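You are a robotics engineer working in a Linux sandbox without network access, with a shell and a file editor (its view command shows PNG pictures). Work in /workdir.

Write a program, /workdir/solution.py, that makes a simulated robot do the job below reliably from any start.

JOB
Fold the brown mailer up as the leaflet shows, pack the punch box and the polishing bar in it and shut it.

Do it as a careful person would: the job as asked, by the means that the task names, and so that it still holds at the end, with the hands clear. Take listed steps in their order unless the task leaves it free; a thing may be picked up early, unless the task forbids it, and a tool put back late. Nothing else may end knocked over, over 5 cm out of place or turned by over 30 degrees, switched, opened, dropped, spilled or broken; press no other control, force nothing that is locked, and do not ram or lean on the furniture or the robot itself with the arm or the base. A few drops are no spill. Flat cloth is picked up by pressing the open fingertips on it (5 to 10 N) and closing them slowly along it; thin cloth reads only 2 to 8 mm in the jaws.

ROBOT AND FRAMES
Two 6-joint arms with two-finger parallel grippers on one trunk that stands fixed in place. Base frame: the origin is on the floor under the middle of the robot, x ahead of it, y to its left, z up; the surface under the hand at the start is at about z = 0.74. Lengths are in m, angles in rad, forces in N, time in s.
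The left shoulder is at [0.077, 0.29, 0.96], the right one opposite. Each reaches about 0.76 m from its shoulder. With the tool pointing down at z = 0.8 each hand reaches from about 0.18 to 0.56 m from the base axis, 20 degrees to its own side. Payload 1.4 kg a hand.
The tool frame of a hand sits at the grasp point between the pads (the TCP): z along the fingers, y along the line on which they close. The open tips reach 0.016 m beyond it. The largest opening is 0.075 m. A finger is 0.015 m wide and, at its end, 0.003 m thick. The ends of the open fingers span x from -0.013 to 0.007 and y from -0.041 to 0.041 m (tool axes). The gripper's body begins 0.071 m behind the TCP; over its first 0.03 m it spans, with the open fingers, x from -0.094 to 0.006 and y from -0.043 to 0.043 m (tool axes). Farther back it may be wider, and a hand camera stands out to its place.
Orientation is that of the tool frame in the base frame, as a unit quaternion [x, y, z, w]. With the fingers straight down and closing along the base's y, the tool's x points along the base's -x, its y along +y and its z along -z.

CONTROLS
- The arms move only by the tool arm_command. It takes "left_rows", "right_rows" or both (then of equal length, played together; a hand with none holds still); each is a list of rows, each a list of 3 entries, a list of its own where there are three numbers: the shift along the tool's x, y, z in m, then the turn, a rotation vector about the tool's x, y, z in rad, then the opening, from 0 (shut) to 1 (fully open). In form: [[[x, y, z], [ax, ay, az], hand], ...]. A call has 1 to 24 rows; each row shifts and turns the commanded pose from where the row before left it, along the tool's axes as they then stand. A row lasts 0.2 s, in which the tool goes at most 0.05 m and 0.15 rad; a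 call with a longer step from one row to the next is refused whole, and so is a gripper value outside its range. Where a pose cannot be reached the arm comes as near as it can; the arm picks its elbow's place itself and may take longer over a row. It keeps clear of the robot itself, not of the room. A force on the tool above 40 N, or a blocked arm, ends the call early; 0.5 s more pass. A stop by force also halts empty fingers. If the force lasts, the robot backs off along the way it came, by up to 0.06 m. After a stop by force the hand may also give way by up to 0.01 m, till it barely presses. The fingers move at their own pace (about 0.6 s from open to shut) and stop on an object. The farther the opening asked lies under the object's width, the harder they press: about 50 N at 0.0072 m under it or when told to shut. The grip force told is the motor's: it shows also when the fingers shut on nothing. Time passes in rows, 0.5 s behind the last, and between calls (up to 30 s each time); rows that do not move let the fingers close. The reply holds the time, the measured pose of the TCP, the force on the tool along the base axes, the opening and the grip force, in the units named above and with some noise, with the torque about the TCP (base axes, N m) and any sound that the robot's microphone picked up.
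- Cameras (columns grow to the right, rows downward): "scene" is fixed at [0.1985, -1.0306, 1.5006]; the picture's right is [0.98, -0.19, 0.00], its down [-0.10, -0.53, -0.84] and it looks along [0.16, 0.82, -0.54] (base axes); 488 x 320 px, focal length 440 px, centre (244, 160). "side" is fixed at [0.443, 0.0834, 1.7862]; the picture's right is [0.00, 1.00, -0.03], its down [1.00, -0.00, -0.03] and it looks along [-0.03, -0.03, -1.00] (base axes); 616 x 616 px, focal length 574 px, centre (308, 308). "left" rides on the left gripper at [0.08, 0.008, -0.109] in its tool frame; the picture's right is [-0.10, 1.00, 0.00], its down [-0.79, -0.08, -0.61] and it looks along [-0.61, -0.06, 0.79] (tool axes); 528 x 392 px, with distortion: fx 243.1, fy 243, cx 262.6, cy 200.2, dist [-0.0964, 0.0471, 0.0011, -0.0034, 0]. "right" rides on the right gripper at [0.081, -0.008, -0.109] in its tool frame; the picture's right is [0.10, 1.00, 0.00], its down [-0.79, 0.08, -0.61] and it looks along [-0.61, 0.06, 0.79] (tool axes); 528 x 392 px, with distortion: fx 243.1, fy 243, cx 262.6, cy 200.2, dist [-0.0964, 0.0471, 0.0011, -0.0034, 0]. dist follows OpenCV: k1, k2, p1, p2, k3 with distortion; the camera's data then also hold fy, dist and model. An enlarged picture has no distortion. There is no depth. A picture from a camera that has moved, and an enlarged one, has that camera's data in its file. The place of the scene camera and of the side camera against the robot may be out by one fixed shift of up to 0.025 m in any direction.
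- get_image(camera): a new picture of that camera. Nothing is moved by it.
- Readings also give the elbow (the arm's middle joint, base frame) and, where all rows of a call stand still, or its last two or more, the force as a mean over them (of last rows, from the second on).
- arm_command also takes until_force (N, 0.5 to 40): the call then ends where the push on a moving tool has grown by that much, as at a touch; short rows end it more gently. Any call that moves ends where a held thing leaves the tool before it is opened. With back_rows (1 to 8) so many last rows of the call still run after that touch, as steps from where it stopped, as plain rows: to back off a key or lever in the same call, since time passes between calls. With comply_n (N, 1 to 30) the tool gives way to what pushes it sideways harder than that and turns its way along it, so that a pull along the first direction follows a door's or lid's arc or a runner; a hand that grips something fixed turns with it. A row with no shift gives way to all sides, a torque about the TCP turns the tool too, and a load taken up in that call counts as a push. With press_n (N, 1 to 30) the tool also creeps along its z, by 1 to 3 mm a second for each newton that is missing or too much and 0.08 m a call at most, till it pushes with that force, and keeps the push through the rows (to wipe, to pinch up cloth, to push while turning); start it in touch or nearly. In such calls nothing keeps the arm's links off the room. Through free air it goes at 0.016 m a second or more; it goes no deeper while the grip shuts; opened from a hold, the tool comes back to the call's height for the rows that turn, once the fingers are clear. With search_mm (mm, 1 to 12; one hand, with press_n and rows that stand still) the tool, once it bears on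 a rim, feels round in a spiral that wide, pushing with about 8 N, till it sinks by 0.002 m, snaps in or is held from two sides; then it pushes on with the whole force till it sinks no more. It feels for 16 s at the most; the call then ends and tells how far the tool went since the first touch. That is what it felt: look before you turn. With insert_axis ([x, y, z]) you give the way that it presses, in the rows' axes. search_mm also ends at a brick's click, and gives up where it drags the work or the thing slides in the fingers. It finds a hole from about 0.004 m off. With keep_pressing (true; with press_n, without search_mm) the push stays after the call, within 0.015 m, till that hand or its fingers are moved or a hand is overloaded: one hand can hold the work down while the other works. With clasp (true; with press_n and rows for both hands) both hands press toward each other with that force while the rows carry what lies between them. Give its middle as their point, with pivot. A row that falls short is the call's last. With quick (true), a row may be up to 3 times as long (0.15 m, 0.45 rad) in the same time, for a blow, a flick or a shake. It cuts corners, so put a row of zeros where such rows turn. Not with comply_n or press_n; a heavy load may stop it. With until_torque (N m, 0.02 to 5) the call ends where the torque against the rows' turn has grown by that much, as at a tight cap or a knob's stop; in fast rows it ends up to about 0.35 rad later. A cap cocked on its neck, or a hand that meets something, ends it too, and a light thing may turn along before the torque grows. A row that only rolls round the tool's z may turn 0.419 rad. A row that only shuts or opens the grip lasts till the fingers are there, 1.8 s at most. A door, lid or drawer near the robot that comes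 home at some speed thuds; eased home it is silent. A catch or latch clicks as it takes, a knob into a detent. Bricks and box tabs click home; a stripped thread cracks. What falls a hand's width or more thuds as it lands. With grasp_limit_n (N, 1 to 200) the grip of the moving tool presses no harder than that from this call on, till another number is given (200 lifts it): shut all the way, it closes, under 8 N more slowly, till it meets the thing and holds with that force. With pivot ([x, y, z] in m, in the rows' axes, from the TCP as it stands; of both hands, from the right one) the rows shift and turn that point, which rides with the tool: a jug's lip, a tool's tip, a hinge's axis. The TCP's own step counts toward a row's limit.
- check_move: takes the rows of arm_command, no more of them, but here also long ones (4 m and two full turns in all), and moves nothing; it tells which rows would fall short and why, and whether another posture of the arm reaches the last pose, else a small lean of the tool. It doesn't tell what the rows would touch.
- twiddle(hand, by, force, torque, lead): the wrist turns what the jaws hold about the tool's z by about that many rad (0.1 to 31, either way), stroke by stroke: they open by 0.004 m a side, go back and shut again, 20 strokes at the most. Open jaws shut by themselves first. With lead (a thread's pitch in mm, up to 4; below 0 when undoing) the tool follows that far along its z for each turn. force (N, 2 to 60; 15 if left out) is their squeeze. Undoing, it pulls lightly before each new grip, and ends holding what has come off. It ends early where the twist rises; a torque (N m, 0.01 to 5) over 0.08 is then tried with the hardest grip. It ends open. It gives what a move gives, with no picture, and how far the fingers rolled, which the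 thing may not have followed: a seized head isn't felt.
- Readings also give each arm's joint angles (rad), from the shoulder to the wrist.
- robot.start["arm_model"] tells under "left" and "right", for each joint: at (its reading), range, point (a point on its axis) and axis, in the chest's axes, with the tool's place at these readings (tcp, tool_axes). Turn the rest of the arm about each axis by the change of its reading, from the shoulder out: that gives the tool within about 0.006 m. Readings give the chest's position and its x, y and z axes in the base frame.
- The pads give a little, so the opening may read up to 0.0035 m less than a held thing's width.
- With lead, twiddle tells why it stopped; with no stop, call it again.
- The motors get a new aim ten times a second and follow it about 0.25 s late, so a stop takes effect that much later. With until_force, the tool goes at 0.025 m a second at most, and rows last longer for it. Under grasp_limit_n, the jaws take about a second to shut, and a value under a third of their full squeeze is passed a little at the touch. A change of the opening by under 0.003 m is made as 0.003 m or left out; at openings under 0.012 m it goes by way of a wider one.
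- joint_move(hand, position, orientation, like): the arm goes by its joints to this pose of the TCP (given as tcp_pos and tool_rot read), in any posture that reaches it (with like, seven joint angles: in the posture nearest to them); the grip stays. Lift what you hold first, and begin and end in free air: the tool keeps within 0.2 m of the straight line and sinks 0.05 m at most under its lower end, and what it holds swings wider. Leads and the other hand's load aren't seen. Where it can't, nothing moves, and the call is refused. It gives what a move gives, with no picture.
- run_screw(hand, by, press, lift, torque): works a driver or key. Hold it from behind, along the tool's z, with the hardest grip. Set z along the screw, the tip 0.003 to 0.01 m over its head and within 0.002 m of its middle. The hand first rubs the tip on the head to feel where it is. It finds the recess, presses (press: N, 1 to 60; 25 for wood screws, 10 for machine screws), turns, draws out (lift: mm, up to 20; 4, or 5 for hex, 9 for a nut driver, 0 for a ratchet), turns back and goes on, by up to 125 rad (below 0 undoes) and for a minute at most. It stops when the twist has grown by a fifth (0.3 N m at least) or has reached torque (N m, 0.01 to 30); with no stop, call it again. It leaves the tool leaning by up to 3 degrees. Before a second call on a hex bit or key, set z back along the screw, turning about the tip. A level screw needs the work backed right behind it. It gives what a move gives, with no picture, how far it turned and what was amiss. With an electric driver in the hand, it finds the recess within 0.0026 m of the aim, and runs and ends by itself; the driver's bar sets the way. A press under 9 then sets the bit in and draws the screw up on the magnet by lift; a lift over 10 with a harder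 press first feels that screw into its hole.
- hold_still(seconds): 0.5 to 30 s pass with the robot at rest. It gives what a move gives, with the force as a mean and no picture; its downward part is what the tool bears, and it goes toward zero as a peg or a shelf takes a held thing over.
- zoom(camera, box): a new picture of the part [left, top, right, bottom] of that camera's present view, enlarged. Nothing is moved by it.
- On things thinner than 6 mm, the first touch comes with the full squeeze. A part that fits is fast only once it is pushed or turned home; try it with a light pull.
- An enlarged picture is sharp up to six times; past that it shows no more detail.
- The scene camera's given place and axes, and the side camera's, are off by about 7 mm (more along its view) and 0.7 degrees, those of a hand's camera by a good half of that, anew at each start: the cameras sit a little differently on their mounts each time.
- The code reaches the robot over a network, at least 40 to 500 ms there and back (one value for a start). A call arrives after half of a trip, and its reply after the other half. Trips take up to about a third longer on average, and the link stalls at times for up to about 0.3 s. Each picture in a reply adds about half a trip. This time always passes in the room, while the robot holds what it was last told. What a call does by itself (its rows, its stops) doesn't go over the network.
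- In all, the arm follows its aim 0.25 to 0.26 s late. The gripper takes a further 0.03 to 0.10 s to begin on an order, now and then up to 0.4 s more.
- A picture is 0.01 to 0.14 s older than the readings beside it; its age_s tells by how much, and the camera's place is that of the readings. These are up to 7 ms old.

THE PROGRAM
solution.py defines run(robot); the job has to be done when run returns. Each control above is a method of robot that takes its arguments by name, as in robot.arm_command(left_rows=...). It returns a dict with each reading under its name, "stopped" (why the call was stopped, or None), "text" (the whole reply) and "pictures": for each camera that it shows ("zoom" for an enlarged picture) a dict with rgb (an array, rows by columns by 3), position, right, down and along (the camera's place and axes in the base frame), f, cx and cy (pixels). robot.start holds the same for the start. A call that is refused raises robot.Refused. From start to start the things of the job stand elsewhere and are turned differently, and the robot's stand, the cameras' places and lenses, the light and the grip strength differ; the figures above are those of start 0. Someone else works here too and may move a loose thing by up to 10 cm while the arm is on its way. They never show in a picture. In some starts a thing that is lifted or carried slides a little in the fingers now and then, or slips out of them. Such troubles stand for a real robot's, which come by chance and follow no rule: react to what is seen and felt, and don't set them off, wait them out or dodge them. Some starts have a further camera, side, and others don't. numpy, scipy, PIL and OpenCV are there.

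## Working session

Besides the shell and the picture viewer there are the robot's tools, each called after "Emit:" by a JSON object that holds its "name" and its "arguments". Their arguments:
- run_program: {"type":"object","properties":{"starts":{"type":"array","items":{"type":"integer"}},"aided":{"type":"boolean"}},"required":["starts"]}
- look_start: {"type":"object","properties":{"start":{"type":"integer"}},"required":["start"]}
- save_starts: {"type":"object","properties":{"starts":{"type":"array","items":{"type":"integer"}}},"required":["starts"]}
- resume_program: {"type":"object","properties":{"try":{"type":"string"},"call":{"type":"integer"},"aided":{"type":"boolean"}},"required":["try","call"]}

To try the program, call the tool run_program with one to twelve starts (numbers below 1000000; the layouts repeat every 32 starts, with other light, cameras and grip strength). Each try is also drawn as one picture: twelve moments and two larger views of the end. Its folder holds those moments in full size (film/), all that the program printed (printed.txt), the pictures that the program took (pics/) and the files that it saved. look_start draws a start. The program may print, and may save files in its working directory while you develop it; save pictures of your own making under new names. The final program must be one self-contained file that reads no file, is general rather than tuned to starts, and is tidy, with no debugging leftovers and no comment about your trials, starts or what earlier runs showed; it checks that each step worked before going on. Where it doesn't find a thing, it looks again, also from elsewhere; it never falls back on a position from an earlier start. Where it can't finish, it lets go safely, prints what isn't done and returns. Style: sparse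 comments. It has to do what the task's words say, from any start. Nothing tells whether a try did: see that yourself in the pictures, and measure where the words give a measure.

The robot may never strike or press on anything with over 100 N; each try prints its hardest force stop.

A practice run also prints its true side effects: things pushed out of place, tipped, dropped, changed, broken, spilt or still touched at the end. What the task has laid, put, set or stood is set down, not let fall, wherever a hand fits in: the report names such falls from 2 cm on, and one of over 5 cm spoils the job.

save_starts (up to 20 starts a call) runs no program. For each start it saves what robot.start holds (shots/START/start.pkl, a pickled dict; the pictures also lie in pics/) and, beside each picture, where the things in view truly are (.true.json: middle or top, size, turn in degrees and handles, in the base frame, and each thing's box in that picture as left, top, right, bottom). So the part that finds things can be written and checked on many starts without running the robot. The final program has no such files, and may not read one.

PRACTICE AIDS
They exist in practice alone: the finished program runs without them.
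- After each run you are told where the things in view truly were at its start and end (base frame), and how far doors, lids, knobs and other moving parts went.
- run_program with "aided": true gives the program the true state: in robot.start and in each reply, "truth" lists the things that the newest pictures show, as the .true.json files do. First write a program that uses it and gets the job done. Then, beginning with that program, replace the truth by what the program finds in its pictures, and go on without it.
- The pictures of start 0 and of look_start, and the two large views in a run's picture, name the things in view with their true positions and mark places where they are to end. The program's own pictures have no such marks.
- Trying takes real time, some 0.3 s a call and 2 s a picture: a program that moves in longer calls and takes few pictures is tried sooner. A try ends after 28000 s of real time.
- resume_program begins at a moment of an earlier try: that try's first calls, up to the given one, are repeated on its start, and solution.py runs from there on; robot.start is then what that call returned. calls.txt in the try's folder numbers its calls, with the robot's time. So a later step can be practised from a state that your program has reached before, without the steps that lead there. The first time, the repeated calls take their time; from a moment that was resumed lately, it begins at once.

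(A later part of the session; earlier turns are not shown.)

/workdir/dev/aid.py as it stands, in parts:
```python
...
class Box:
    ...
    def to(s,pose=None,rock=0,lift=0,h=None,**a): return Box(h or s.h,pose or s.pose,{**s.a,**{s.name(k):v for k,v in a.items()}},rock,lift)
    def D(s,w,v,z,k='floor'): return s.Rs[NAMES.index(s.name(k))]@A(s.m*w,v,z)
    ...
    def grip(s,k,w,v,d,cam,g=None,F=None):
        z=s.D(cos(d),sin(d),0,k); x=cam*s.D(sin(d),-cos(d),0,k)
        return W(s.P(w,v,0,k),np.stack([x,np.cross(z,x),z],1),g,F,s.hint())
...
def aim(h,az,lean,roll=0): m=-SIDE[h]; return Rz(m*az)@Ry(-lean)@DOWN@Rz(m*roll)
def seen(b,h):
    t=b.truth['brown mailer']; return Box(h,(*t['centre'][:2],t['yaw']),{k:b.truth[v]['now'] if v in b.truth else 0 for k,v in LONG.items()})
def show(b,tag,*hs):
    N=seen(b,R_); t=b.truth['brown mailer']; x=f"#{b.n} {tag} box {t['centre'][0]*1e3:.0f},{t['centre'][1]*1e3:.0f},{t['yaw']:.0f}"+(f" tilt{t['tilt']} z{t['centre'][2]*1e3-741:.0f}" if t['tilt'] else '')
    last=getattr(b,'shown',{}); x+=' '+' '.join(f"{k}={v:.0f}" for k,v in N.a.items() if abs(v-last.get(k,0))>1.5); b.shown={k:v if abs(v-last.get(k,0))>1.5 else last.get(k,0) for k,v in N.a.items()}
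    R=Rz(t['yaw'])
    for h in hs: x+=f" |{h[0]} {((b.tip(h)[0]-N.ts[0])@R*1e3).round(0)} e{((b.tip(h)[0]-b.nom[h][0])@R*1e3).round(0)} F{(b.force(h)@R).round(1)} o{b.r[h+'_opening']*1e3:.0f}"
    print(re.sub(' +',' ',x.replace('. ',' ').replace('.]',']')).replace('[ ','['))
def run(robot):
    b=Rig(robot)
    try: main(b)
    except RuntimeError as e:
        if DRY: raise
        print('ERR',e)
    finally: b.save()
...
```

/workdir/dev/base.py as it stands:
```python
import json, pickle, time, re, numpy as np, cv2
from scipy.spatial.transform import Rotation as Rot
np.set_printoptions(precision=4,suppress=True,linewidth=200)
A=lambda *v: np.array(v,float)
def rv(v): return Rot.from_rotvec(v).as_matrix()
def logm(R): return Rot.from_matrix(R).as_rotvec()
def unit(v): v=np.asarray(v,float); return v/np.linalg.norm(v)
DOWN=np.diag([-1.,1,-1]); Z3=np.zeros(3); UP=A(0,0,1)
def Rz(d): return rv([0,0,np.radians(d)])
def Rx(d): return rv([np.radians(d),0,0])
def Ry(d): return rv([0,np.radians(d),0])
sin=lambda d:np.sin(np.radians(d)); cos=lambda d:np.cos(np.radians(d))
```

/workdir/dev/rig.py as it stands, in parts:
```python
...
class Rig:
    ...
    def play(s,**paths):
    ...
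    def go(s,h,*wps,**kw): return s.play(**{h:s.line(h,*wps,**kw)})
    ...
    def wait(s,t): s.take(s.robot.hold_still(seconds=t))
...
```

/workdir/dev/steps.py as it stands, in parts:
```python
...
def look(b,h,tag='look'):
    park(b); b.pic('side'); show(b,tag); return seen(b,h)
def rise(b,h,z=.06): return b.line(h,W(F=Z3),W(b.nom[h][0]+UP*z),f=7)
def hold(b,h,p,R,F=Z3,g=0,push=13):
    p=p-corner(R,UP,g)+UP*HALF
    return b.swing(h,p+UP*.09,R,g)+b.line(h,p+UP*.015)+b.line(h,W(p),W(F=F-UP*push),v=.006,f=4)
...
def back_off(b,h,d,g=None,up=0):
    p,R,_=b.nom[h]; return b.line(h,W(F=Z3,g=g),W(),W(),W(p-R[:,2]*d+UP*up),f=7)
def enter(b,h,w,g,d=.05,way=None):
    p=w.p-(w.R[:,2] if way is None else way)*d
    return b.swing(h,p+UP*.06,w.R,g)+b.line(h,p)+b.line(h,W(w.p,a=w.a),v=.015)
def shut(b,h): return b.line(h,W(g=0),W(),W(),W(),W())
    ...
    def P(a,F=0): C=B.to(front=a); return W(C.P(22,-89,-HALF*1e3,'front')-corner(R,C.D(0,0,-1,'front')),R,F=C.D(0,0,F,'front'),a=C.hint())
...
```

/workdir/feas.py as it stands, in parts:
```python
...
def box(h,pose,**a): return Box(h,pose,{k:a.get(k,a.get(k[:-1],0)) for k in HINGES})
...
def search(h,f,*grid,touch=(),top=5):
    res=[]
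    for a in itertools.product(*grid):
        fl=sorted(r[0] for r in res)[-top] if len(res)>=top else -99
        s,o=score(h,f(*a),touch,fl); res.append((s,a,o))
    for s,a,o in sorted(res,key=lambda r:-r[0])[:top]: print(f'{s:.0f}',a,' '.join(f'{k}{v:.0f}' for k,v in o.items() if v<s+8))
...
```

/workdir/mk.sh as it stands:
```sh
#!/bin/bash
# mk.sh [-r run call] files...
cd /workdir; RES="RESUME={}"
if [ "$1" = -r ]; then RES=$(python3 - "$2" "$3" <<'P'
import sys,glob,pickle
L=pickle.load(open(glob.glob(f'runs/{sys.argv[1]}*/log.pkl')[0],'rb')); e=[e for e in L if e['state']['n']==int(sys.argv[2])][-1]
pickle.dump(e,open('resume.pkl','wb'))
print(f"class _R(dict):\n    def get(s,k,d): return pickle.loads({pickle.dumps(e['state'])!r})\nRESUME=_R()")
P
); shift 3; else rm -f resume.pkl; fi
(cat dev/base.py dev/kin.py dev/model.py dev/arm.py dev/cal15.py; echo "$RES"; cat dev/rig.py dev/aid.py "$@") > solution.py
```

```bash
cd /workdir && cat dev/rig.py dev/aid.py dev/steps.py dev/m.py feas.py dry.py
```

```text
TIP=A(0,0,.016); KP=A(80,80,80,10,10,10); FRIC=A(.3,.55,.55,.06,.05,.05); L,R_='left','right'; OTHER={L:R_,R_:L}
class W:
    def __init__(s,p=None,R=None,g=None,F=None,a=None): s.p,s.R,s.g,s.F,s.a=p,R,g,F,a
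def corner(R,n,g=0):
    """From the middle of the fingertips to their corner that lies farthest against the normal n."""
    m=R.T@n; soft=lambda x:np.clip(x/.08,-1,1)
    return R@A(.0015-.0055*soft(m[0]),-(g*.0375+.003)*soft(m[1]),0)
class Rig:
    def __init__(s,robot):
        s.robot=robot; s.log=[]; s.cmd={}; s.nom={}; s.slack={}; s.truth={}; s.hint={}; s.r=robot.start
        for h in SIDE: s.sync(h)
        s.grip={h:min(1,s.r[h+'_opening']/.075) for h in SIDE}; s.n=0
        for k,v in RESUME.get(round(s.r['time'],1),{}).items(): setattr(s,k,v)
        s.take(robot.start,0)
    def take(s,r,n=1):
        if 'left_tcp_pos' in r: s.r=r
        s.n+=n; s.truth={**s.truth,**{t['name'].replace('brown mailer ',''):t for t in r.get('truth',[])}}
        s.log.append(dict(state=dict(cmd=dict(s.cmd),nom=dict(s.nom),slack=dict(s.slack),grip=dict(s.grip),truth=s.truth,n=s.n),r={k:v for k,v in s.r.items() if k not in('pictures','text')},pics=r.get('pictures'),truth=r.get('truth')))
        if r.get('sound') or 'click' in r.get('text',''): print('SOUND',r.get('sound'),[x for x in r['text'].split('\n') if 'click' in x or 'sound' in x][:2])
        return r
    def pose(s,h): return np.array(s.r[h+'_tcp_pos']),Rot.from_quat(s.r[h+'_tool_rot']).as_matrix()
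    def sync(s,h): s.cmd[h]=s.pose(h); s.nom[h]=(*s.tip(h),Z3); s.slack[h]=np.zeros(6)
    def q_of(s,h,tip,R):
        q=true_ik(h,CAL[h],tip-R@TIP,R)
        if q is None: raise RuntimeError(f'no ik {h} {tip}')
        return q
    def at(s,h,q):
        p,R=true_tool(h,CAL[h],q); return p+R@TIP,R
    def tip(s,h): return s.at(h,ik(h,*s.pose(h)))
    def Jt(s,h,q):
        J=jac(h,q); return J[:3]+np.cross(J[3:].T,fk(h,q)[1]@TIP).T
    def rows(s,h,pts):
        out=[]; q0=s.q_of(h,*s.nom[h][:2])
        for p,R,g,F,a in pts:
            q=s.q_of(h,p,R); s.slack[h]=np.clip(s.slack[h]+(q-q0)/.004,-1,1); q0=q
            qc=q+(s.Jt(h,q).T@F+.8*FRIC*s.slack[h])/KP
            if np.any(qc<QLO) or np.any(qc>QHI) or qc[2]<BEND+.1: raise RuntimeError(f'limit {h} {qc.round(2)} {p}')
            out.append((*fk(h,qc),g,a)); s.nom[h]=(p,R,F)
        return out
    def line(s,h,*wps,v=.03,w=.09,f=3):
        p,R,F=s.nom[h]; g=s.grip[h]; out=[]
        for wp in wps:
            if not isinstance(wp,W): wp=W(wp)
            p1=p if wp.p is None else wp.p; R1=R if wp.R is None else wp.R; F1=F if wp.F is None else np.array(wp.F,float); g=g if wp.g is None else wp.g
            d=logm(R.T@R1); n=int(np.ceil(max(1,np.linalg.norm(p1-p)/v,np.linalg.norm(d)/w,np.linalg.norm(F1-F)/f)-1e-6))
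            out+=[(p+(p1-p)*k/n,R@rv(d*k/n),g,F+(F1-F)*k/n,wp.a if k==n else None) for k in range(1,n+1)]; p,R,F=p1,R1,F1
        s.grip[h]=g; return s.rows(h,out)
    def swing(s,h,tip,R,g=None):
        q0=s.q_of(h,*s.nom[h][:2]); q1=s.q_of(h,tip,R); n=max(1,int(np.abs(q1-q0).max()/.115)); s.grip[h]=g=s.grip[h] if g is None else g
        while True:
            P=[s.at(h,q0+(q1-q0)*k/n) for k in range(n+1)]
            if all(np.linalg.norm(a[0]-c[0])<.036 and np.linalg.norm(logm(a[1].T@c[1]))<.115 for a,c in zip(P,P[1:])): return s.rows(h,[(*x,g,Z3,None) for x in P[1:]])
            n+=1
    def play(s,**paths):
        n=max(len(v) for v in paths.values()); paths={h:v+[v[-1]]*(n-len(v)) for h,v in paths.items()}
        for i in range(0,n,24):
            a={}; s.hint=[[v[k][3] for v in paths.values()] for k in range(i,min(n,i+24))]
            for h,v in paths.items():
                p,R=s.cmd[h]; rows=[]
                for p1,R1,g,_ in v[i:i+24]:
                    rows.append([(R.T@(p1-p)).tolist(),logm(R.T@R1).tolist(),float(g)]); p,R=p1,R1
                a[h+'_rows']=rows; s.cmd[h]=(p,R)
            r=s.take(s.robot.arm_command(**a))
            if r['stopped']:
                for h in SIDE: s.sync(h)
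                raise RuntimeError('STOP '+r['stopped'])
        return r
    def go(s,h,*wps,**kw): return s.play(**{h:s.line(h,*wps,**kw)})
    def run(s,h,rows): return s.play(**{h:rows})
    def wait(s,t): s.take(s.robot.hold_still(seconds=t))
    def pic(s,cam): return s.take(s.robot.get_image(camera=cam))['pictures'][cam]
    def zoom_at(s,c,name,P,half):
        u,v=c.project(P); k=c.f[0]*half/np.linalg.norm(P-c.p); Wd,H=c.size; kx=k*Wd/H
        return s.take(s.robot.zoom(camera=name,box=[int(max(0,u-kx)),int(max(0,v-k)),int(min(Wd,u+kx)),int(min(H,v+k))]))['pictures']['zoom']
    def force(s,h):
        q=ik(h,*s.pose(h)); tau=KP*(ik(h,*s.cmd[h])-q)
        return np.linalg.lstsq(s.Jt(h,q).T/FRIC[:,None],tau/FRIC,rcond=None)[0]
    def save(s): pickle.dump(s.log,open('log.pkl','wb'))
LONG={'front':'front wall','back':'back wall','lid':'lid','tuck':'tuck flap'}
for n_,w_ in(('L','left'),('R','right')): LONG.update({k+n_:w_+' '+v for k,v in dict(fear='front ear',bear='back ear',outer='outer wall',top='wall top',inner='inner wall',wing='lid wing').items()})
class Box:
    """The mailer as the hand h sees it: w runs toward that hand's side, v toward the lid, in mm and degrees."""
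    def __init__(s,h,pose,a,rock=0,lift=0):
        s.h,s.pose,s.a,s.m=h,tuple(pose),a,-SIDE[h]
        Rs,ts=place((*pose[:2],np.radians(pose[2])),np.radians([a[k] for k in HINGES]))
        o=ts[0]+Rs[0]@A(0,.0475,0); r=rv(-Rs[0][:,0]*np.radians(rock)); s.Rs,s.ts=r@Rs,o+(ts-o)@r.T+UP*lift/1e3
    def name(s,k): return k if k in PANELS else k+s.h[0].upper()
    def __getitem__(s,k): return s.a[s.name(k)]
    def to(s,pose=None,rock=0,lift=0,h=None,**a): return Box(h or s.h,pose or s.pose,{**s.a,**{s.name(k):v for k,v in a.items()}},rock,lift)
    def D(s,w,v,z,k='floor'): return s.Rs[NAMES.index(s.name(k))]@A(s.m*w,v,z)
    def P(s,w,v,z,k='floor'): return s.ts[NAMES.index(s.name(k))]+s.D(w,v,z,k)/1e3
    def grip(s,k,w,v,d,cam,g=None,F=None):
        z=s.D(cos(d),sin(d),0,k); x=cam*s.D(sin(d),-cos(d),0,k)
        return W(s.P(w,v,0,k),np.stack([x,np.cross(z,x),z],1),g,F,s.hint())
    def hint(s): return {**s.a,'pose':s.pose}
def aim(h,az,lean,roll=0): m=-SIDE[h]; return Rz(m*az)@Ry(-lean)@DOWN@Rz(m*roll)
def seen(b,h):
    t=b.truth['brown mailer']; return Box(h,(*t['centre'][:2],t['yaw']),{k:b.truth[v]['now'] if v in b.truth else 0 for k,v in LONG.items()})
def show(b,tag,*hs):
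    N=seen(b,R_); t=b.truth['brown mailer']; x=f"#{b.n} {tag} box {t['centre'][0]*1e3:.0f},{t['centre'][1]*1e3:.0f},{t['yaw']:.0f}"+(f" tilt{t['tilt']} z{t['centre'][2]*1e3-741:.0f}" if t['tilt'] else '')
    last=getattr(b,'shown',{}); x+=' '+' '.join(f"{k}={v:.0f}" for k,v in N.a.items() if abs(v-last.get(k,0))>1.5); b.shown={k:v if abs(v-last.get(k,0))>1.5 else last.get(k,0) for k,v in N.a.items()}
    R=Rz(t['yaw'])
    for h in hs: x+=f" |{h[0]} {((b.tip(h)[0]-N.ts[0])@R*1e3).round(0)} e{((b.tip(h)[0]-b.nom[h][0])@R*1e3).round(0)} F{(b.force(h)@R).round(1)} o{b.r[h+'_opening']*1e3:.0f}"
    print(re.sub(' +',' ',x.replace('. ',' ').replace('.]',']')).replace('[ ','['))
def run(robot):
    b=Rig(robot)
    try: main(b)
    except RuntimeError as e:
        if DRY: raise
        print('ERR',e)
    finally: b.save()
DRY=False
EDGE=.30
def park(b,*hs):
    b.play(**{h:b.swing(h,A(.33,.3*SIDE[h],.95),aim(h,50,15),0) for h in hs or SIDE})
def look(b,h,tag='look'):
    park(b); b.pic('side'); show(b,tag); return seen(b,h)
def rise(b,h,z=.06): return b.line(h,W(F=Z3),W(b.nom[h][0]+UP*z),f=7)
def hold(b,h,p,R,F=Z3,g=0,push=13):
    p=p-corner(R,UP,g)+UP*HALF
    return b.swing(h,p+UP*.09,R,g)+b.line(h,p+UP*.015)+b.line(h,W(p),W(F=F-UP*push),v=.006,f=4)
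def drag(b,goal):
    for _ in range(8):
        B=seen(b,R_); turn=(goal[2]-B.pose[2]+180)%360-180; c=B.P(0,20,0); off=B.to(goal).P(0,20,0)-c
        if abs(turn)<7 and np.linalg.norm(off)<.015: break
        turn=np.clip(turn*1.7+np.clip(turn*2,-12,12),-80,80); off=off*min(1.5,.1/np.linalg.norm(off))
        R={h:aim(h,45,25) for h in SIDE}; at=lambda h,t:c+off*t+Rz(turn*(t-.5))@A(0,.085*SIDE[h],0)
        b.play(**{h:hold(b,h,at(h,0),R[h],push=5) for h in SIDE})
        b.play(**{h:b.line(h,*[W(at(h,t)-corner(R[h],UP)+UP*HALF,F=-5*UP+2.2*unit(at(h,t)-at(h,t-.01)),a=dict(pose=goal)) for t in np.linspace(0,1,16)[1:]]) for h in SIDE})
        show(b,'drag',L,R_); b.play(**{h:rise(b,h,.02) for h in SIDE})
def nick(b,B):
    h=B.h; o=OTHER[h]; N=9
    b.run(o,hold(b,o,B.P(0,85,0),aim(o,90,30,90),F=B.D(0,4,0),g=0,push=17))
    R=aim(h,90,4,90); P=lambda a,d=0:B.to(lid=a).P(0,249.5+d,-1,'tuck')+B.D(0,.003,0)
    b.run(h,b.swing(h,P(0,6)+UP*.06,R)+b.line(h,P(0,6)+UP*.012)+b.line(h,P(0,6)-UP*.002,W(P(0,-8)-UP*.001),W(P(0),F=B.D(0,-N,-2.5)),v=.004)); show(b,'edge',h,o)
    for aa in((2,5,8,12),(16,20,25),(30,36),(42,48)):
        b.go(h,*[W(P(a),F=B.to(lid=a).D(0,-N,min(1.6,a*.08),'lid'),a=dict(lid=a)) for a in aa],v=.008); show(b,f'lift{aa[-1]}',h)
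    b.go(h,W(P(35),F=B.D(0,-3,0)),W(P(25,10),F=Z3,a=dict(lid=15)),P(25,30)); b.run(o,rise(b,o))
def back_off(b,h,d,g=None,up=0):
    p,R,_=b.nom[h]; return b.line(h,W(F=Z3,g=g),W(),W(),W(p-R[:,2]*d+UP*up),f=7)
def enter(b,h,w,g,d=.05,way=None):
    p=w.p-(w.R[:,2] if way is None else way)*d
    return b.swing(h,p+UP*.06,w.R,g)+b.line(h,p)+b.line(h,W(w.p,a=w.a),v=.015)
def shut(b,h): return b.line(h,W(g=0),W(),W(),W(),W())
def raise_front(b,B):
    h=B.h; o=OTHER[h]; R=aim(h,70,30)
    b.run(h,b.swing(h,B.P(0,150,0)+UP*.09,R,0)+b.line(h,B.P(0,150,20,'lid'))+b.line(h,B.P(0,150,4),W(F=-6*UP),v=.006)); show(b,'rock',h)
    G=lambda a,**k:B.to(front=a,lift=k.pop('lift',0)).grip('front',30,-72,110,1,**k)
    b.run(o,enter(b,o,G(30,lift=19),.8,.06,B.D(0,1,0))); show(b,'in',o)
    b.run(o,shut(b,o)); show(b,'shut',o); b.run(h,rise(b,h)); show(b,'free',o)
    b.go(o,G(40,lift=8),*[G(a,F=-5*UP) for a in(50,60,70,80,90,100)],v=.01); show(b,'up',o); b.wait(2)
    b.go(o,*[G(a,F=-2*UP) for a in(90,80,70,58)]); show(b,'rest',o); b.run(o,back_off(b,o,.06,.3))
def crease_front(b,B):
    h=B.h; o=OTHER[h]; a0=B['front']; R=aim(o,90,40,90)
    b.run(h,hold(b,h,B.P(15,28,0),aim(h,90,40,90),F=B.D(0,-3,0),push=14))
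    def P(a,F=0): C=B.to(front=a); return W(C.P(22,-89,-HALF*1e3,'front')-corner(R,C.D(0,0,-1,'front')),R,F=C.D(0,0,F,'front'),a=C.hint())
    b.run(o,enter(b,o,P(a0-8),0,.04,B.D(0,1,0)))
    for aa in(range(int(a0),100,10),(100,110,120,130),(140,150,160,168)):
        b.go(o,*[P(a,np.interp(a,(a0,100),(0,5))) for a in aa],v=.01); show(b,f'push{aa[-1]}',o,h)
    b.go(o,*[P(a,np.interp(a,(110,168),(0,4))) for a in range(160,69,-10)],v=.02); b.play(**{o:back_off(b,o,.05),h:rise(b,h,.09)})
def raise_back(b,B,goal):
    h=B.h; o=OTHER[h]
    b.run(o,hold(b,o,B.P(0,0,0),aim(o,80,42)))
    G=lambda a,lid=8,**k:B.to(back=a,lid=lid,tuck=0,pose=k.pop('pose',None),lift=k.pop('lift',0)).grip('tuck',20,215,-130,-1,**k)
    w=G(22); w.p=B.P(20,215,0,'tuck'); w.a=None
    b.run(h,enter(b,h,w,.6,.06,B.D(-.5,-.87,0,'tuck'))); b.run(h,shut(b,h)); show(b,'shut',h)
    for aa in((18,25,35,45),(55,65,75,85,92)):
        b.go(h,*[G(a,14,F=B.to(back=a).D(0,0,1.2,'back')) for a in aa]); show(b,f'up{aa[-1]}',h,o)
    b.go(h,W(F=-3*UP)); b.run(o,rise(b,o,.09)); park(b,o); show(b,'alone',h)
    p0=np.array(B.pose); b.go(h,*[G(92,14,pose=tuple(p0+(goal-p0)*t),F=-3*UP) for t in np.linspace(0,1,8)[1:]]); show(b,'turned',h)
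    B=seen(b,h); C=B.to(h=o)
    b.run(o,hold(b,o,C.P(135,10,0),aim(o,80,35)))
    b.go(h,*[G(a,14,F=B.to(back=a).D(0,0,1.2,'back')) for a in(100,110,120,128,135)]); show(b,'over',h); b.wait(6); show(b,'waited',h)
    b.go(h,*[G(a,10,F=Z3) for a in(125,110,95,80)]); show(b,'rest',h); b.play(**{h:back_off(b,h,.06,.4),o:rise(b,o,.09)})
def main(b):
    b.play(right=back_off(b,R_,.05),left=rise(b,L,.09)); B=look(b,L)
    raise_back(b,B,A(.44,0,-90)); look(b,L)
import numpy as np,re,itertools
from scipy.spatial import cKDTree
for f in('base','kin','model','arm'): exec(open(f'dev/{f}.py').read())
RESUME={}
for f in('rig','aid'): exec(open(f'dev/{f}.py').read())
src=open('dry.py').read(); exec(src[src.index('def shell'):src.index('def cloud')])
def box(h,pose,**a): return Box(h,pose,{k:a.get(k,a.get(k[:-1],0)) for k in HINGES})
def cloud(h,w,g=0):
    g=w.g if w.g is not None else g
    p=w.p-w.R@TIP; f=FIN+[0,g*37.5,0]; X=np.vstack([f,f*[1,-1,1],RIGID])/1e3; q=ik(h,p,w.R)
    if q is None: return None
    _,E,J,W_,_,_=fk(h,q,True); arm=np.array([a+(c-a)*t for a,c in((W_,J),(J,E)) for t in np.linspace(0,1,8)])
    return p+X@w.R.T,X[:,2],arm,margin(h,p,w.R)*57.3
def pdist(X,B,skip=(),far=.02):
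    out={}
    for i,k in enumerate(NAMES):
        if k in skip: continue
        Y=(X-B.ts[i])@B.Rs[i]; poly=PANELS[k][3]; Y=Y[(np.abs(Y[:,2])<far)&(Y[:,:2]>poly.min(0)-far).all(1)&(Y[:,:2]<poly.max(0)+far).all(1)]
        if not len(Y): continue
        a=poly[:,None]; e=np.roll(poly,-1,0)[:,None]-a; t=np.clip(((Y[:,:2]-a)*e).sum(2)/(e*e).sum(2),0,1)
        d=np.where(inside(poly,Y[:,:2]),0,np.linalg.norm(Y[:,:2]-a-t[...,None]*e,axis=2).min(0))
        out[k]=(np.hypot(d,np.maximum(np.abs(Y[:,2])-.0015,0))).min()*1e3
    return out
pl=lambda X:np.linalg.norm(np.maximum(np.maximum(A(-.1,-.34,.84)-X,X-A(.185,.34,.875)),0),axis=1).min()*1e3
def score(h,seq,touch=(),floor=-99):
    """seq: (Box, W, other hand's W or None)"""
    o={}
    def note(k,v): o[k]=min(o.get(k,999),v)
    C=[cloud(h,w) for _,w,_ in seq]
    if any(c is None for c in C): return -99,{}
    for X,z,arm,J in C:
        note('J',J-6); note('table',min((X[z<-.012,2].min()-.74)*1e3,(arm[:,2].min()-.74)*1e3-35)); note('plate',min(pl(X),pl(arm)-35)-5)
    if min(o.values())<floor: return min(o.values()),o
    for (B,w,ow),(X,z,arm,J) in zip(seq,C):
        t=[B.name(k) for k in touch]
        for k,d in pdist(X[z<-.058],B).items(): note(k,d)
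        for k,d in pdist(X[(z>=-.058)&(z<-.008)],B,t).items(): note('f-'+k,d*1.5)
        if ow is not None:
            c,_,ca,_=cloud(OTHER[h],ow)
            note('hands',1e3*min(cKDTree(X).query(c,distance_upper_bound=.05)[0].min(),cKDTree(X).query(ca)[0].min()-.045,cKDTree(arm).query(c)[0].min()-.045,cKDTree(arm).query(ca)[0].min()-.09)-8)
        if min(o.values())<floor: break
    return min(o.values()),o
def search(h,f,*grid,touch=(),top=5):
    res=[]
    for a in itertools.product(*grid):
        fl=sorted(r[0] for r in res)[-top] if len(res)>=top else -99
        s,o=score(h,f(*a),touch,fl); res.append((s,a,o))
    for s,a,o in sorted(res,key=lambda r:-r[0])[:top]: print(f'{s:.0f}',a,' '.join(f'{k}{v:.0f}' for k,v in o.items() if v<s+8))
def press(p,R,g=0): return W(p-corner(R,UP,g)+UP*HALF,R,g)
"""Kinematic dry run of solution.py with clearances: dry.py [start] [dx]"""
import sys,os,pickle,json,glob,io,contextlib,numpy as np
from scipy.spatial import cKDTree
n=sys.argv[1] if len(sys.argv)>1 else '15'
G={}; exec(compile(open('solution.py').read(),'solution.py','exec'),G); globals().update({k:G[k] for k in('rv','Rot','A','ik','fk','margin','PANELS','NAMES','HINGES','place','inside','LONG','SIDE','true_tool','CAL')})
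G['DRY']=True; G['KP']=G['KP']*1e6
if len(sys.argv)>2: G['EDGE']=float(sys.argv[2])
def shell(x,y,z,d=9):
    g=np.stack(np.meshgrid(*[np.linspace(a,b,max(2,int((b-a)/d)+1)) for a,b in(x,y,z)],indexing='ij'),-1)
    m=np.ones(g.shape[:3],bool); m[1:-1,1:-1,1:-1]=False; return g[m]
FIN=[]
for z in np.arange(16,-59,-3.):
    x0=np.interp(-z,(-16,10,30,45,50),(-4,-27,-44,-69,-90)); t=np.interp(-z,(-16,10,30,48),(3,6,13.5,20))
    for x in np.linspace(x0,7,int((7-x0)/5)+2): FIN+=[(x,0,z),(x,t*(1 if x>-30 else .6),z)]
FIN=np.array(FIN)
RIGID=np.vstack([shell((-94,7),(-42,42),(-101,-60)),[(-43+30*np.cos(a),30*np.sin(a),z) for a in np.arange(0,6.28,.35) for z in range(-200,-100,10)],shell((0,70),(-10,10),(-128,-116)),shell((66,106),(-26,26),(-138,-106))])
def cloud(h,p,R,o):
    q=ik(h,p,R); pt,Rt=true_tool(h,CAL[h],q); f=FIN+[0,o*500,0]; X=np.vstack([f,f*[1,-1,1],RIGID])/1e3
    S,E,J,W,_,_=fk(h,q,True); d=pt-p
    arm=np.array([a+(c-a)*t+d for a,c in((W,J),(J,E)) for t in np.linspace(0,1,8)])
    return pt+X@Rt.T,X[:,2],arm
def panel_dist(X,Rs,ts):
    out={}
    for i,k in enumerate(NAMES):
        Y=(X-ts[i])@Rs[i]; poly=PANELS[k][3]; Y=Y[(np.abs(Y[:,2])<.012)&(Y[:,:2]>poly.min(0)-.01).all(1)&(Y[:,:2]<poly.max(0)+.01).all(1)]
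        if not len(Y): continue
        a=poly[:,None]; e=np.roll(poly,-1,0)[:,None]-a; t=np.clip(((Y[:,:2]-a)*e).sum(2)/(e*e).sum(2),0,1)
        d=np.where(inside(poly,Y[:,:2]),0,np.linalg.norm(Y[:,:2]-a-t[...,None]*e,axis=2).min(0))
        out[k]=(np.hypot(d,np.maximum(np.abs(Y[:,2])-.0015,0))).min()
    return out
class Mock:
    def __init__(s):
        s.start=pickle.load(open(f'shots/{n}/start.pkl','rb')); T={}
        for f in glob.glob(f'shots/{n}/pics/*.true.json'):
            d=json.load(open(f))
            for t in (d if isinstance(d,list) else d['things']): T[t['name']]=t
        if os.path.exists('resume.pkl'):
            e=pickle.load(open('resume.pkl','rb')); s.start.update(e['r']); T={t['name']:t for t in e['state']['truth'].values()}
            for h,(p,R,F) in e['state']['nom'].items(): pass
        for k,v in LONG.items(): T.setdefault('brown mailer '+v,{'name':'brown mailer '+v,'now':0})
        s.T=T; s.start['truth']=list(T.values()); s.r={k:v for k,v in s.start.items() if k!='pictures'}; s.r['stopped']=None; s.n=0
    def hint(s,a):
        for k,v in (a or {}).items():
            if k=='pose': s.T['brown mailer'].update(centre=[v[0],v[1],.741],yaw=v[2])
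            else: s.T['brown mailer '+LONG[k]]['now']=v
    def arm_command(s,left_rows=None,right_rows=None,**kw):
        b=sys._getframe(1).f_locals['s']; s.n+=1; bad={}
        if not hasattr(s,'P'): s.P={h:(b.log[0]['state']['cmd'][h]) for h in SIDE}
        def note(k,d,lim):
            if d<lim: bad[k]=min(bad.get(k,9),d)
        for i in range(len(left_rows or right_rows)):
            for a in b.hint[i]: s.hint(a)
            for h,rows in(('left',left_rows),('right',right_rows)):
                if not rows: continue
                d,w,g=rows[i]; p,R=s.P[h]; assert s.n+i==1 or np.linalg.norm(d)<=.05 and np.linalg.norm(w)<=.15,(d,w)
                s.P[h]=p,R=p+R@d,R@rv(w); s.r[h+'_tcp_pos']=p.tolist(); s.r[h+'_tool_rot']=Rot.from_matrix(R).as_quat().tolist(); s.r[h+'_opening']=g*.075
                note(h[0]+' joint(mrad)',margin(h,p,R),.08)
            C={h:cloud(h,*s.P[h],s.r[h+'_opening']) for h in SIDE}; (a,_,aa),(c,_,ca)=C.values()
            note('HANDS',min(cKDTree(a).query(c,distance_upper_bound=.03)[0].min(),cKDTree(np.vstack([a,aa])).query(ca)[0].min()-.045,cKDTree(aa).query(c)[0].min()-.045,cKDTree(aa).query(ca)[0].min()-.09),.015)
            m=s.T['brown mailer']; Rs,ts=place((*m['centre'][:2],np.radians(m['yaw'])),np.radians([s.T['brown mailer '+LONG[k]]['now'] for k in HINGES]))
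            for h,(X,z,arm) in C.items():
                on=X[(z<-.012)&(X[:,0]>G.get('EDGE',0)-.005)]
                if len(on): note(h[0]+' table',on[:,2].min()-.74,.008)
                for k,d in panel_dist(X[z<-.02],Rs,ts).items(): note(h[0]+' BODY-'+k,d,.005)
                for k,d in panel_dist(X[(z>=-.02)&(z<.005)],Rs,ts).items(): note(h[0]+' fin-'+k,d,.0006)
            s.r['time']+=.2
        s.r['time']+=.7
        if bad: print(f'call {s.n} {line()}:',', '.join(f'{k} {v*1e3:.0f}' for k,v in bad.items()),file=sys.stderr)
        return dict(s.r)
    def get_image(s,camera): return dict(s.r,pictures={camera:s.start['pictures'][camera]})
    def zoom(s,camera,box): return dict(s.r,pictures={'zoom':s.start['pictures'][camera]})
    def hold_still(s,seconds): s.r['time']+=seconds; return dict(s.r)
OFF=open('solution.py').read().split('DRY=False\n')[0].count('\n')+1
def line():
    f=sys._getframe(); o=[]
    while f:
        if f.f_code.co_filename=='solution.py' and f.f_lineno>OFF: o.append(f'{f.f_code.co_name}:{f.f_lineno-OFF}')
        f=f.f_back
    return '<'.join(o[:2])
G['Rig'].save=lambda s:None
m=Mock()
try:
    with contextlib.redirect_stdout(io.StringIO()): G['run'](m)
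    print('dry ok',m.n,'calls',round(m.r['time']),'s')
except RuntimeError as e:
    import traceback; print('FAIL',e,[f'{f.name}:{f.lineno-OFF}' for f in traceback.extract_tb(e.__traceback__) if f.filename=='solution.py' and f.lineno>OFF])
```

```bash
cd /workdir && ls runs runs/027* runs/027*/pics start0/pics shots/15/pics; cat shots/15/pics/000_side.true.json | head -c 6000; cat t2.py mont.py last.sh
```

```text
runs:
003_start29
004_start0
006_start8
007_start8
008_start15
009_start15
010_start15
011_start15
012_start15
013_start15
014_start15
015_start15
016_start15
017_start15
018_start15
019_start15
020_start15
021_start15
022_start15
023_start15
024_start15
025_start15
026_start15
027_start15

runs/027_start15:
calls.txt
film
film.png
log.pkl
pics
printed.txt
solution.py

runs/027_start15/pics:
059_side.json
059_side.png
090_side.json
090_side.png

shots/15/pics:
000_left.json
000_left.png
000_left.true.json
000_right.json
000_right.png
000_right.true.json
000_scene.json
000_scene.png
000_scene.true.json
000_side.json
000_side.png
000_side.true.json

start0/pics:
000_left.json
000_left.png
000_right.json
000_right.png
000_scene.json
000_scene.png
000_side.json
000_side.png
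{"time_s": 0.0, "things": [{"name": "brown mailer", "centre": [0.432, 0.01, 0.741], "size": [0.156, 0.095, 0.003], "yaw": -82.0, "tilt": 0, "foot_top_z": [0.74, 0.743], "box": [238, 285, 309, 379]}, {"name": "punch box", "centre": [0.43, 0.319, 0.748], "size": [0.105, 0.036, 0.017], "yaw": -140.0, "tilt": 0, "foot_top_z": [0.74, 0.757], "box": [293, 157, 352, 196]}, {"name": "brown mailer inside", "top": [0.436, 0.011, 0.743], "size": [0.112, 0.068], "yaw": -82.0}, {"name": "polishing bar", "centre": [0.533, -0.288, 0.748], "size": [0.095, 0.036, 0.017], "yaw": -51.0, "tilt": 0, "foot_top_z": [0.74, 0.757], "box": [257, 492, 302, 561]}, {"name": "brown mailer left front ear", "centre": [0.343, 0.093, 0.741], "handles": [[0.345, 0.109, 0.741]], "moves": "turns", "axis": [0.99, 0.15, 0.0], "pivot": [0.344, 0.073, 0.741], "now": -0.0, "shut_open": [90.0, 0.0], "box": [222, 261, 256, 286]}, {"name": "brown mailer left outer wall", "centre": [0.416, 0.117, 0.741], "moves": "turns", "axis": [0.99, 0.15, 0.0], "pivot": [0.421, 0.087, 0.741], "now": -0.0, "shut_open": [90.0, 0.0], "box": [254, 254, 314, 292]}, {"name": "brown mailer left wall top", "centre": [0.411, 0.149, 0.741], "moves": "turns", "axis": [0.99, 0.15, 0.0], "pivot": [0.412, 0.146, 0.741], "now": -0.0, "shut_open": [90.0, 0.0], "box": [261, 251, 312, 260]}, {"name": "brown mailer left inner wall", "centre": [0.407, 0.181, 0.741], "handles": [[0.404, 0.202, 0.741]], "moves": "turns", "axis": [0.99, 0.15, 0.0], "pivot": [0.411, 0.153, 0.741], "now": -0.0, "shut_open": [90.0, 0.0], "box": [262, 222, 314, 257]}, {"name": "brown mailer front wall", "centre": [0.356, -0.001, 0.741], "moves": "turns", "axis": [-0.15, 0.99, 0.0], "pivot": [0.385, 0.003, 0.741], "now": 0.0, "shut_open": [90.0, 0.0], "box": [205, 282, 254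, 370]}, {"name": "brown mailer left back ear", "centre": [0.493, 0.116, 0.741], "handles": [[0.487, 0.13, 0.741]], "moves": "turns", "axis": [0.99, 0.15, 0.0], "pivot": [0.498, 0.096, 0.741], "now": 0.0, "shut_open": [90.0, 0.0], "box": [310, 271, 341, 297]}, {"name": "brown mailer right front ear", "centre": [0.372, -0.096, 0.741], "handles": [[0.378, -0.11, 0.741]], "moves": "turns", "axis": [-0.99, -0.15, 0.0], "pivot": [0.366, -0.076, 0.741], "now": -0.0, "shut_open": [90.0, 0.0], "box": [204, 365, 237, 395]}, {"name": "brown mailer back wall", "centre": [0.509, 0.021, 0.741], "moves": "turns", "axis": [0.15, -0.99, 0.0], "pivot": [0.479, 0.017, 0.741], "now": -0.0, "shut_open": [90.0, 0.0], "box": [296, 293, 342, 383]}, {"name": "brown mailer right outer wall", "centre": [0.448, -0.097, 0.741], "moves": "turns", "axis": [-0.99, -0.15, 0.0], "pivot": [0.444, -0.067, 0.741], "now": -0.0, "shut_open": [90.0, 0.0], "box": [232, 372, 296, 415]}, {"name": "brown mailer left lid wing", "centre": [0.57, 0.12, 0.741], "handles": [[0.575, 0.142, 0.741]], "moves": "turns", "axis": [0.99, 0.15, 0.0], "pivot": [0.571, 0.099, 0.741], "now": 0.0, "shut_open": [90.0, 0.0], "box": [343, 278, 390, 308]}, {"name": "brown mailer right wall top", "centre": [0.453, -0.129, 0.741], "moves": "turns", "axis": [-0.99, -0.15, 0.0], "pivot": [0.452, -0.126, 0.741], "now": -0.0, "shut_open": [90.0, 0.0], "box": [234, 407, 289, 418]}, {"name": "brown mailer right back ear", "centre": [0.521, -0.073, 0.741], "handles": [[0.519, -0.089, 0.741]], "moves": "turns", "axis": [-0.99, -0.15, 0.0], "pivot": [0.52, -0.053, 0.741], "now": 0.0, "shut_open": [90.0, 0.0], "box": [294, 377, 330, 406]}]}import pickle,json,numpy as np,cv2,sys
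ims=[]
for s in map(int,sys.argv[1:]):
    p=pickle.load(open(f'shots/{s}/start.pkl','rb'))['pictures']['side']
    x,y=np.meshgrid(np.arange(.95,.1,-.002),np.arange(.6,-.6,-.002),indexing='ij'); d=np.stack([x,y,0*x+.74],-1)-p['position']; z=d@p['along']
    im=cv2.remap(p['rgb'],(p['cx']+p['f']*(d@p['right'])/z).astype('f4'),(p['cy']+p['f']*(d@p['down'])/z).astype('f4'),1)[...,::-1].copy()
    for xx in(.2,.4,.6,.8): cv2.line(im,(0,int((.95-xx)/.002)),(600,int((.95-xx)/.002)),(0,255,255),1)
    for yy in(-.4,-.2,0,.2,.4): cv2.line(im,(int((.6-yy)/.002),0),(int((.6-yy)/.002),500),(0,255,255),1)
    cv2.putText(im,str(s),(5,25),0,.8,(0,0,255),2); ims.append(im)
cv2.imwrite('pics/a.png',np.vstack([np.hstack(ims[i:i+3]) for i in range(0,len(ims),3)]))
import sys,cv2,numpy as np,glob
# mont.py cols width files...
c=int(sys.argv[1]); w=int(sys.argv[2]); fs=sys.argv[3:]
ims=[cv2.imread(f) for f in fs]; ims=[cv2.resize(i,(w,int(i.shape[0]*w/i.shape[1])),interpolation=cv2.INTER_AREA if w<i.shape[1] else cv2.INTER_CUBIC) for i in ims]
for i,f in zip(ims,fs): cv2.putText(i,f.split('/')[-1][:-4],(3,16),0,.55,(0,0,255),2)
rows=[]
for k in range(0,len(ims),c):
    r=ims[k:k+c]; h=max(i.shape[0] for i in r)
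    r=[np.pad(i,((0,h-i.shape[0]),(0,0),(0,0))) for i in r]; r=np.hstack(r); rows.append(np.pad(r,((0,0),(0,c*w-r.shape[1]),(0,0))))
cv2.imwrite('/workdir/pics/a.png',np.vstack(rows))
R=$(ls -d /workdir/runs/* | tail -1); echo $R; date +%T; cut -c1-${1:-220} $R/printed.txt
```

View /workdir/start0/pics/000_side.png

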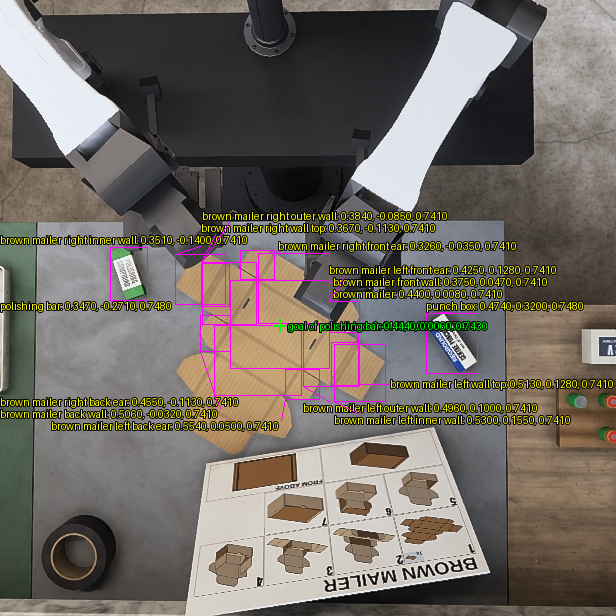

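```bash
cd /workdir && cat > t.py <<'E'
exec(open('feas.py').read())
for x in(.41,.455):
  print(x)
  def f(w,d,y1,yaw1,y2):
    S=(x,0,0); s=[]
    for a,t in((30,0),(60,0),(90,.3),(115,.7),(137,1)):
        B=box(L,(x,y1*t,yaw1*t),front=a,lid=13); s.append((B,B.grip('front',w,-72,d,1,0),None))
    B=box(L,(x,y2,-27),front=80,lid=13); s.append((B,B.grip('front',w,-72,d,1,0),None))
    return s
  search(R_,f,(-30,0,30),(80,90,100,110,120),(-.05,-.1),(0,15,30),(.04,),touch=('front',),top=4)
E
python3 t.py
```

```text
0.41
15 (0, 90, -0.1, 30, 0.04) J20 table15
15 (30, 90, -0.1, 30, 0.04) table15
14 (-30, 100, -0.05, 30, 0.04) table14
14 (-30, 100, -0.1, 15, 0.04) J16 table14
0.455
15 (30, 90, -0.1, 30, 0.04) J20 table15
14 (-30, 100, -0.1, 30, 0.04) table14
14 (0, 100, -0.05, 30, 0.04) table14
14 (0, 100, -0.1, 15, 0.04) J16 table14
```

```bash
cd /workdir && python3 - <<'E'
s=open('dev/steps.py').read()
s=s[:s.index('def crease_front')]+'''def mix(p,q,t): return tuple(A(*p)+(A(*q)-A(*p))*t)
def over_front(b,B,x):
    h=B.h; o=OTHER[h]; m=-B.m; y0=90-90*m; a0=B['front']; C=B.to(h=o)
    G=lambda a,pose=None,**k:C.to(pose,front=a).grip('front',30,-72,100,1,**k)
    b.run(o,enter(b,o,G(a0),.4)); b.run(o,shut(b,o)); show(b,'shut',o)
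    p1=(x,-.1*m,y0+20*m); p2=(x,.04*m,y0-27*m)
    b.go(o,*[G(a0+(90-a0)*t,mix(B.pose,p1,t),F=-3*UP) for t in np.linspace(0,1,8)[1:]],v=.02); show(b,'slid',o)
    b.go(o,*[G(a,p1,F=-6*UP) for a in(100,110,120,128,134,138)],v=.01); show(b,'over',o); b.wait(7); show(b,'waited',o)
    b.go(o,*[G(a,p1,F=-2*UP) for a in(125,110,95,80)]); show(b,'rest',o)
    b.go(o,*[G(80,mix(p1,p2,t),F=-1*UP) for t in np.linspace(0,1,10)[1:]],v=.02); show(b,'carried',o); b.run(o,back_off(b,o,.06,.3))
def raise_back(b,B):
    h=B.h; o=OTHER[h]
    b.run(o,hold(b,o,B.to(h=o).P(140,0,0),aim(o,75,45,60)))
    G=lambda a,lid=8,**k:B.to(back=a,lid=lid,tuck=0,pose=k.pop('pose',None),lift=k.pop('lift',0)).grip('tuck',-25,215,-135,-1,**k)
    w=G(22); w.p=B.P(-25,215,0,'tuck'); w.a=None
    b.run(h,enter(b,h,w,.6,.06,B.D(-.5,-.87,0,'tuck'))); show(b,'in',h); b.run(h,shut(b,h)); show(b,'shut',h)
    for aa in((18,25,35,45),(55,65,75,85,92),(100,110,120),(125,130,134)):
        b.go(h,*[G(a,14,F=B.to(back=a).D(0,0,1.2,'back')) for a in aa]); show(b,f'up{aa[-1]}',h,o)
    b.wait(6); show(b,'waited',h)
    b.go(h,*[G(a,10,F=Z3) for a in(125,110,95,80)]); show(b,'rest',h); b.play(**{h:back_off(b,h,.06,.4),o:rise(b,o,.09)})
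'''
open('dev/steps.py','w').write(s)
E
cat > dev/m.py <<'E'
def main(b):
    B=seen(b,L); over_front(b,B,.44); B=look(b,L)
    raise_back(b,B); look(b,L)
E
./mk.sh -r 026 33 dev/steps.py dev/m.py && python3 dry.py
```

```text
FAIL limit right [ 0.1   0.37  1.64  1.1   1.12 -2.1 ] [ 0.4461 -0.2136  0.9037] ['main:62', 'over_front:45', 'enter:31']
```

```bash
cd /workdir && sed -i "s/; a0=B\['front'\]; C=B.to(h=o)/; a0=B['front']/; s/G=lambda a,pose=None,\*\*k:C.to(pose/G=lambda a,pose=None,**k:B.to(pose/" dev/steps.py && ./mk.sh -r 026 33 dev/steps.py dev/m.py && python3 dry.py
```

```text
dry ok 18 calls 144 scall 2 over_front:45<main:62: r BODY-front 3, r fin-front 0
call 3 over_front:47<main:62: r fin-front 0, r BODY-front 3
call 4 over_front:48<main:62: r BODY-front 3, r fin-front 0
call 5 over_front:49<main:62: r BODY-front 3, r fin-front 0
call 6 over_front:50<main:62: r BODY-front 1, r fin-front 0
call 11 raise_back:56<main:63: l BODY-tuck 0, l fin-tuck 0
call 12 raise_back:58<main:63: l BODY-tuck 0, l fin-tuck 0
call 13 raise_back:58<main:63: l BODY-tuck 0, l fin-tuck 0
call 14 raise_back:58<main:63: l BODY-tuck 0, l fin-tuck 0
call 15 raise_back:58<main:63: l BODY-tuck 0, l fin-tuck 0
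call 16 raise_back:60<main:63: l BODY-tuck 0, l fin-tuck 0
```

Emit:
{"name": "resume_program", "arguments": {"try": "026_start15", "call": 33, "aided": true}}

```text
start 15: the program ran to its end; ended at 144 s after 22 calls; force stops 0; side effects: none; picture: runs/028_start15/film.png
truly, at the start (base frame, m): brown mailer middle [0.432, 0.01, 0.741], turned -82.0 degrees; punch box middle [0.43, 0.319, 0.748], turned -140.0 degrees; brown mailer inside top [0.436, 0.011, 0.743], turned -82.0 degrees; polishing bar middle [0.533, -0.288, 0.748], turned -51.0 degrees; brown mailer left front ear middle [0.343, 0.093, 0.741], turned to -0.0 degrees (shut 90.0, open 0.0); brown mailer left outer wall middle [0.416, 0.117, 0.741], turned to -0.0 degrees (shut 90.0, open 0.0); brown mailer left wall top middle [0.411, 0.149, 0.741], turned to -0.0 degrees (shut 90.0, open 0.0); brown mailer left inner wall middle [0.407, 0.181, 0.741], turned to -0.0 degrees (shut 90.0, open 0.0); brown mailer front wall middle [0.356, -0.001, 0.741], turned to 0.0 degrees (shut 90.0, open 0.0); brown mailer left back ear middle [0.493, 0.116, 0.741], turned to 0.0 degrees (shut 90.0, open 0.0); brown mailer right front ear middle [0.372, -0.096, 0.741], turned to -0.0 degrees (shut 90.0, open 0.0); brown mailer back wall middle [0.509, 0.021, 0.741], turned to -0.0 degrees (shut 90.0, open 0.0); brown mailer right outer wall middle [0.448, -0.097, 0.741], turned to -0.0 degrees (shut 90.0, open 0.0); brown mailer left lid wing middle [0.57, 0.12, 0.741], turned to 0.0 degrees (shut 90.0, open 0.0); brown mailer right wall top middle [0.453, -0.129, 0.741], turned to -0.0 degrees (shut 90.0, open 0.0); brown mailer right back ear middle [0.521, -0.073, 0.741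], turned to 0.0 degrees (shut 90.0, open 0.0)
truly, at the end (base frame, m): brown mailer middle [0.434, 0.036, 0.742], turned -25.0 degrees; punch box middle [0.43, 0.319, 0.748], turned -140.0 degrees; brown mailer inside top [0.436, 0.039, 0.743], turned -25.0 degrees; polishing bar middle [0.533, -0.288, 0.748], turned -51.0 degrees; brown mailer left lid wing middle [0.399, 0.17, 0.827], turned to 0.2 degrees (shut 90.0, open 0.0); brown mailer tuck flap middle [0.492, 0.161, 0.891], turned to 0.3 degrees (shut 90.0, open 0.0); brown mailer left back ear middle [0.375, 0.136, 0.762], turned to 0.2 degrees (shut 90.0, open 0.0); brown mailer lid middle [0.479, 0.132, 0.827], turned to 15.6 degrees (shut 90.0, open 0.0); brown mailer left inner wall middle [0.277, 0.109, 0.742], turned to -0.0 degrees (shut 90.0, open 0.0); brown mailer back wall middle [0.462, 0.097, 0.764], turned to 48.5 degrees (shut 90.0, open 0.0); brown mailer left wall top middle [0.306, 0.095, 0.742], turned to -0.0 degrees (shut 90.0, open 0.0); brown mailer left outer wall middle [0.336, 0.082, 0.742], turned to 0.3 degrees (shut 90.0, open 0.0); brown mailer right lid wing middle [0.559, 0.095, 0.827], turned to 0.3 degrees (shut 90.0, open 0.0); battery cell middle [0.625, 0.585, 0.765], turned 90.0 degrees; brown mailer front wall middle [0.412, -0.012, 0.77], turned to 80.0 degrees (shut 90.0, open 0.0); brown mailer right front ear middle [0.498, -0.053, 0.769], turned to -1.3 degrees (shut 90.0, open 0.0)
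truly, parts that move: brown mailer left front ear turns from 90 (shut) to 0 (open) degrees: -0 at the start, -2.2 to 0.3 on the way, -1.3 at the end; brown mailer left outer wall turns from 90 (shut) to 0 (open) degrees: -0 at the start, -0.1 to 0.3 on the way, 0.3 at the end; brown mailer left wall top turns from 90 (shut) to 0 (open) degrees: -0 at the start, -0 to -0 on the way, -0 at the end; brown mailer left inner wall turns from 90 (shut) to 0 (open) degrees: -0 at the start, -0 to -0 on the way, -0 at the end; brown mailer front wall turns from 90 (shut) to 0 (open) degrees: 0 at the start, 0 to 136.2 on the way, 80 at the end; brown mailer left back ear turns from 90 (shut) to 0 (open) degrees: 0 at the start, 0 to 0.2 on the way, 0.2 at the end; brown mailer right front ear turns from 90 (shut) to 0 (open) degrees: -0 at the start, -2.2 to 0.2 on the way, -1.3 at the end; brown mailer back wall turns from 90 (shut) to 0 (open) degrees: -0 at the start, -0.2 to 97.3 on the way, 48.5 at the end
#35 shut box 447,-18,1 front=54 lid=13 |r [-25 -61 21] e[4 2 1] F[0.2 0.4 -1.2] o2
#36 slid box 434,-91,20 front=87 |r [-26 -50 25] e[2 8 0] F[-0.4 -2 -2.4] o2
#37 over box 435,-92,21 front=136 |r [-27 -30 17] e[2 8 0] F[0.4 -1.9 -6.3] o2
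#38 waited box 435,-92,21 fearL=-2 fearR=-2 |r [-27 -30 16] e[2 8 -0] F[0.4 -1.8 -6.2] o2
#39 rest box 436,-100,21 front=80 |r [-26 -51 25] e[1 2 1] F[0 -0.1 -2.5] o2
#40 carried box 437,38,-26 |r [-28 -50 24] e[1 -1 0] F[-0.2 0.3 -1.9] o2
#43 look box 437,38,-27 
#45 in box 437,38,-27 |l [25 210 26] e[-0 -1 -1] F[1.1 0 -0.3] o45
#46 shut box 437,39,-27 tuck=14 |l [25 208 30] e[-1 -3 3] F[0.7 0.1 -1.3] o2
#47 up45 box 435,36,-25 tilt1 z9 back=27 lid=35 tuck=-2 outerR=-6 topR=7 |l [29 150 129] e[-2 3 -6] F[-0.5 -1.2 1.3] o2 |r [140 1 2] e[-4 -2 -4] F[-0.1 0.3 -12.6] o0
#48 up92 box 434,35,-25 back=79 lid=30 outerR=-4 topR=4 |l [26 24 162] e[-1 5 -2] F[-0.8 -2 0.7] o2 |r [140 2 2] e[-5 -2 -4] F[-0.1 0.2 -12.6] o0
#49 up120 box 434,35,-25 tilt1 z2 back=97 lid=28 topR=3 |l [24 -21 147] e[-0 34 18] F[-15.4 -5.3 20.2] o2 |r [140 2 1] e[-5 -2 -4] F[-0 0.2 -12.6] o0
#50 up134 box 434,35,-25 tilt1 z2 |l [24 -21 147] e[1 62 47] F[-27 -5.6 36.9] o2 |r [140 2 2] e[-5 -2 -4] F[-0.1 0.1 -12.5] o0
#51 waited box 434,35,-25 tilt1 z2 |l [24 -21 147] e[1 61 47] F[-26.8 -5.6 36.8] o2
#52 rest box 434,36,-25 tilt1 z2 back=49 lid=16 tuck=-0 outerR=-0 topR=1 |l [28 133 142] e[-1 73 -25] F[46.6 -11.2 -70.8] o2
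#55 look box 434,36,-25
```

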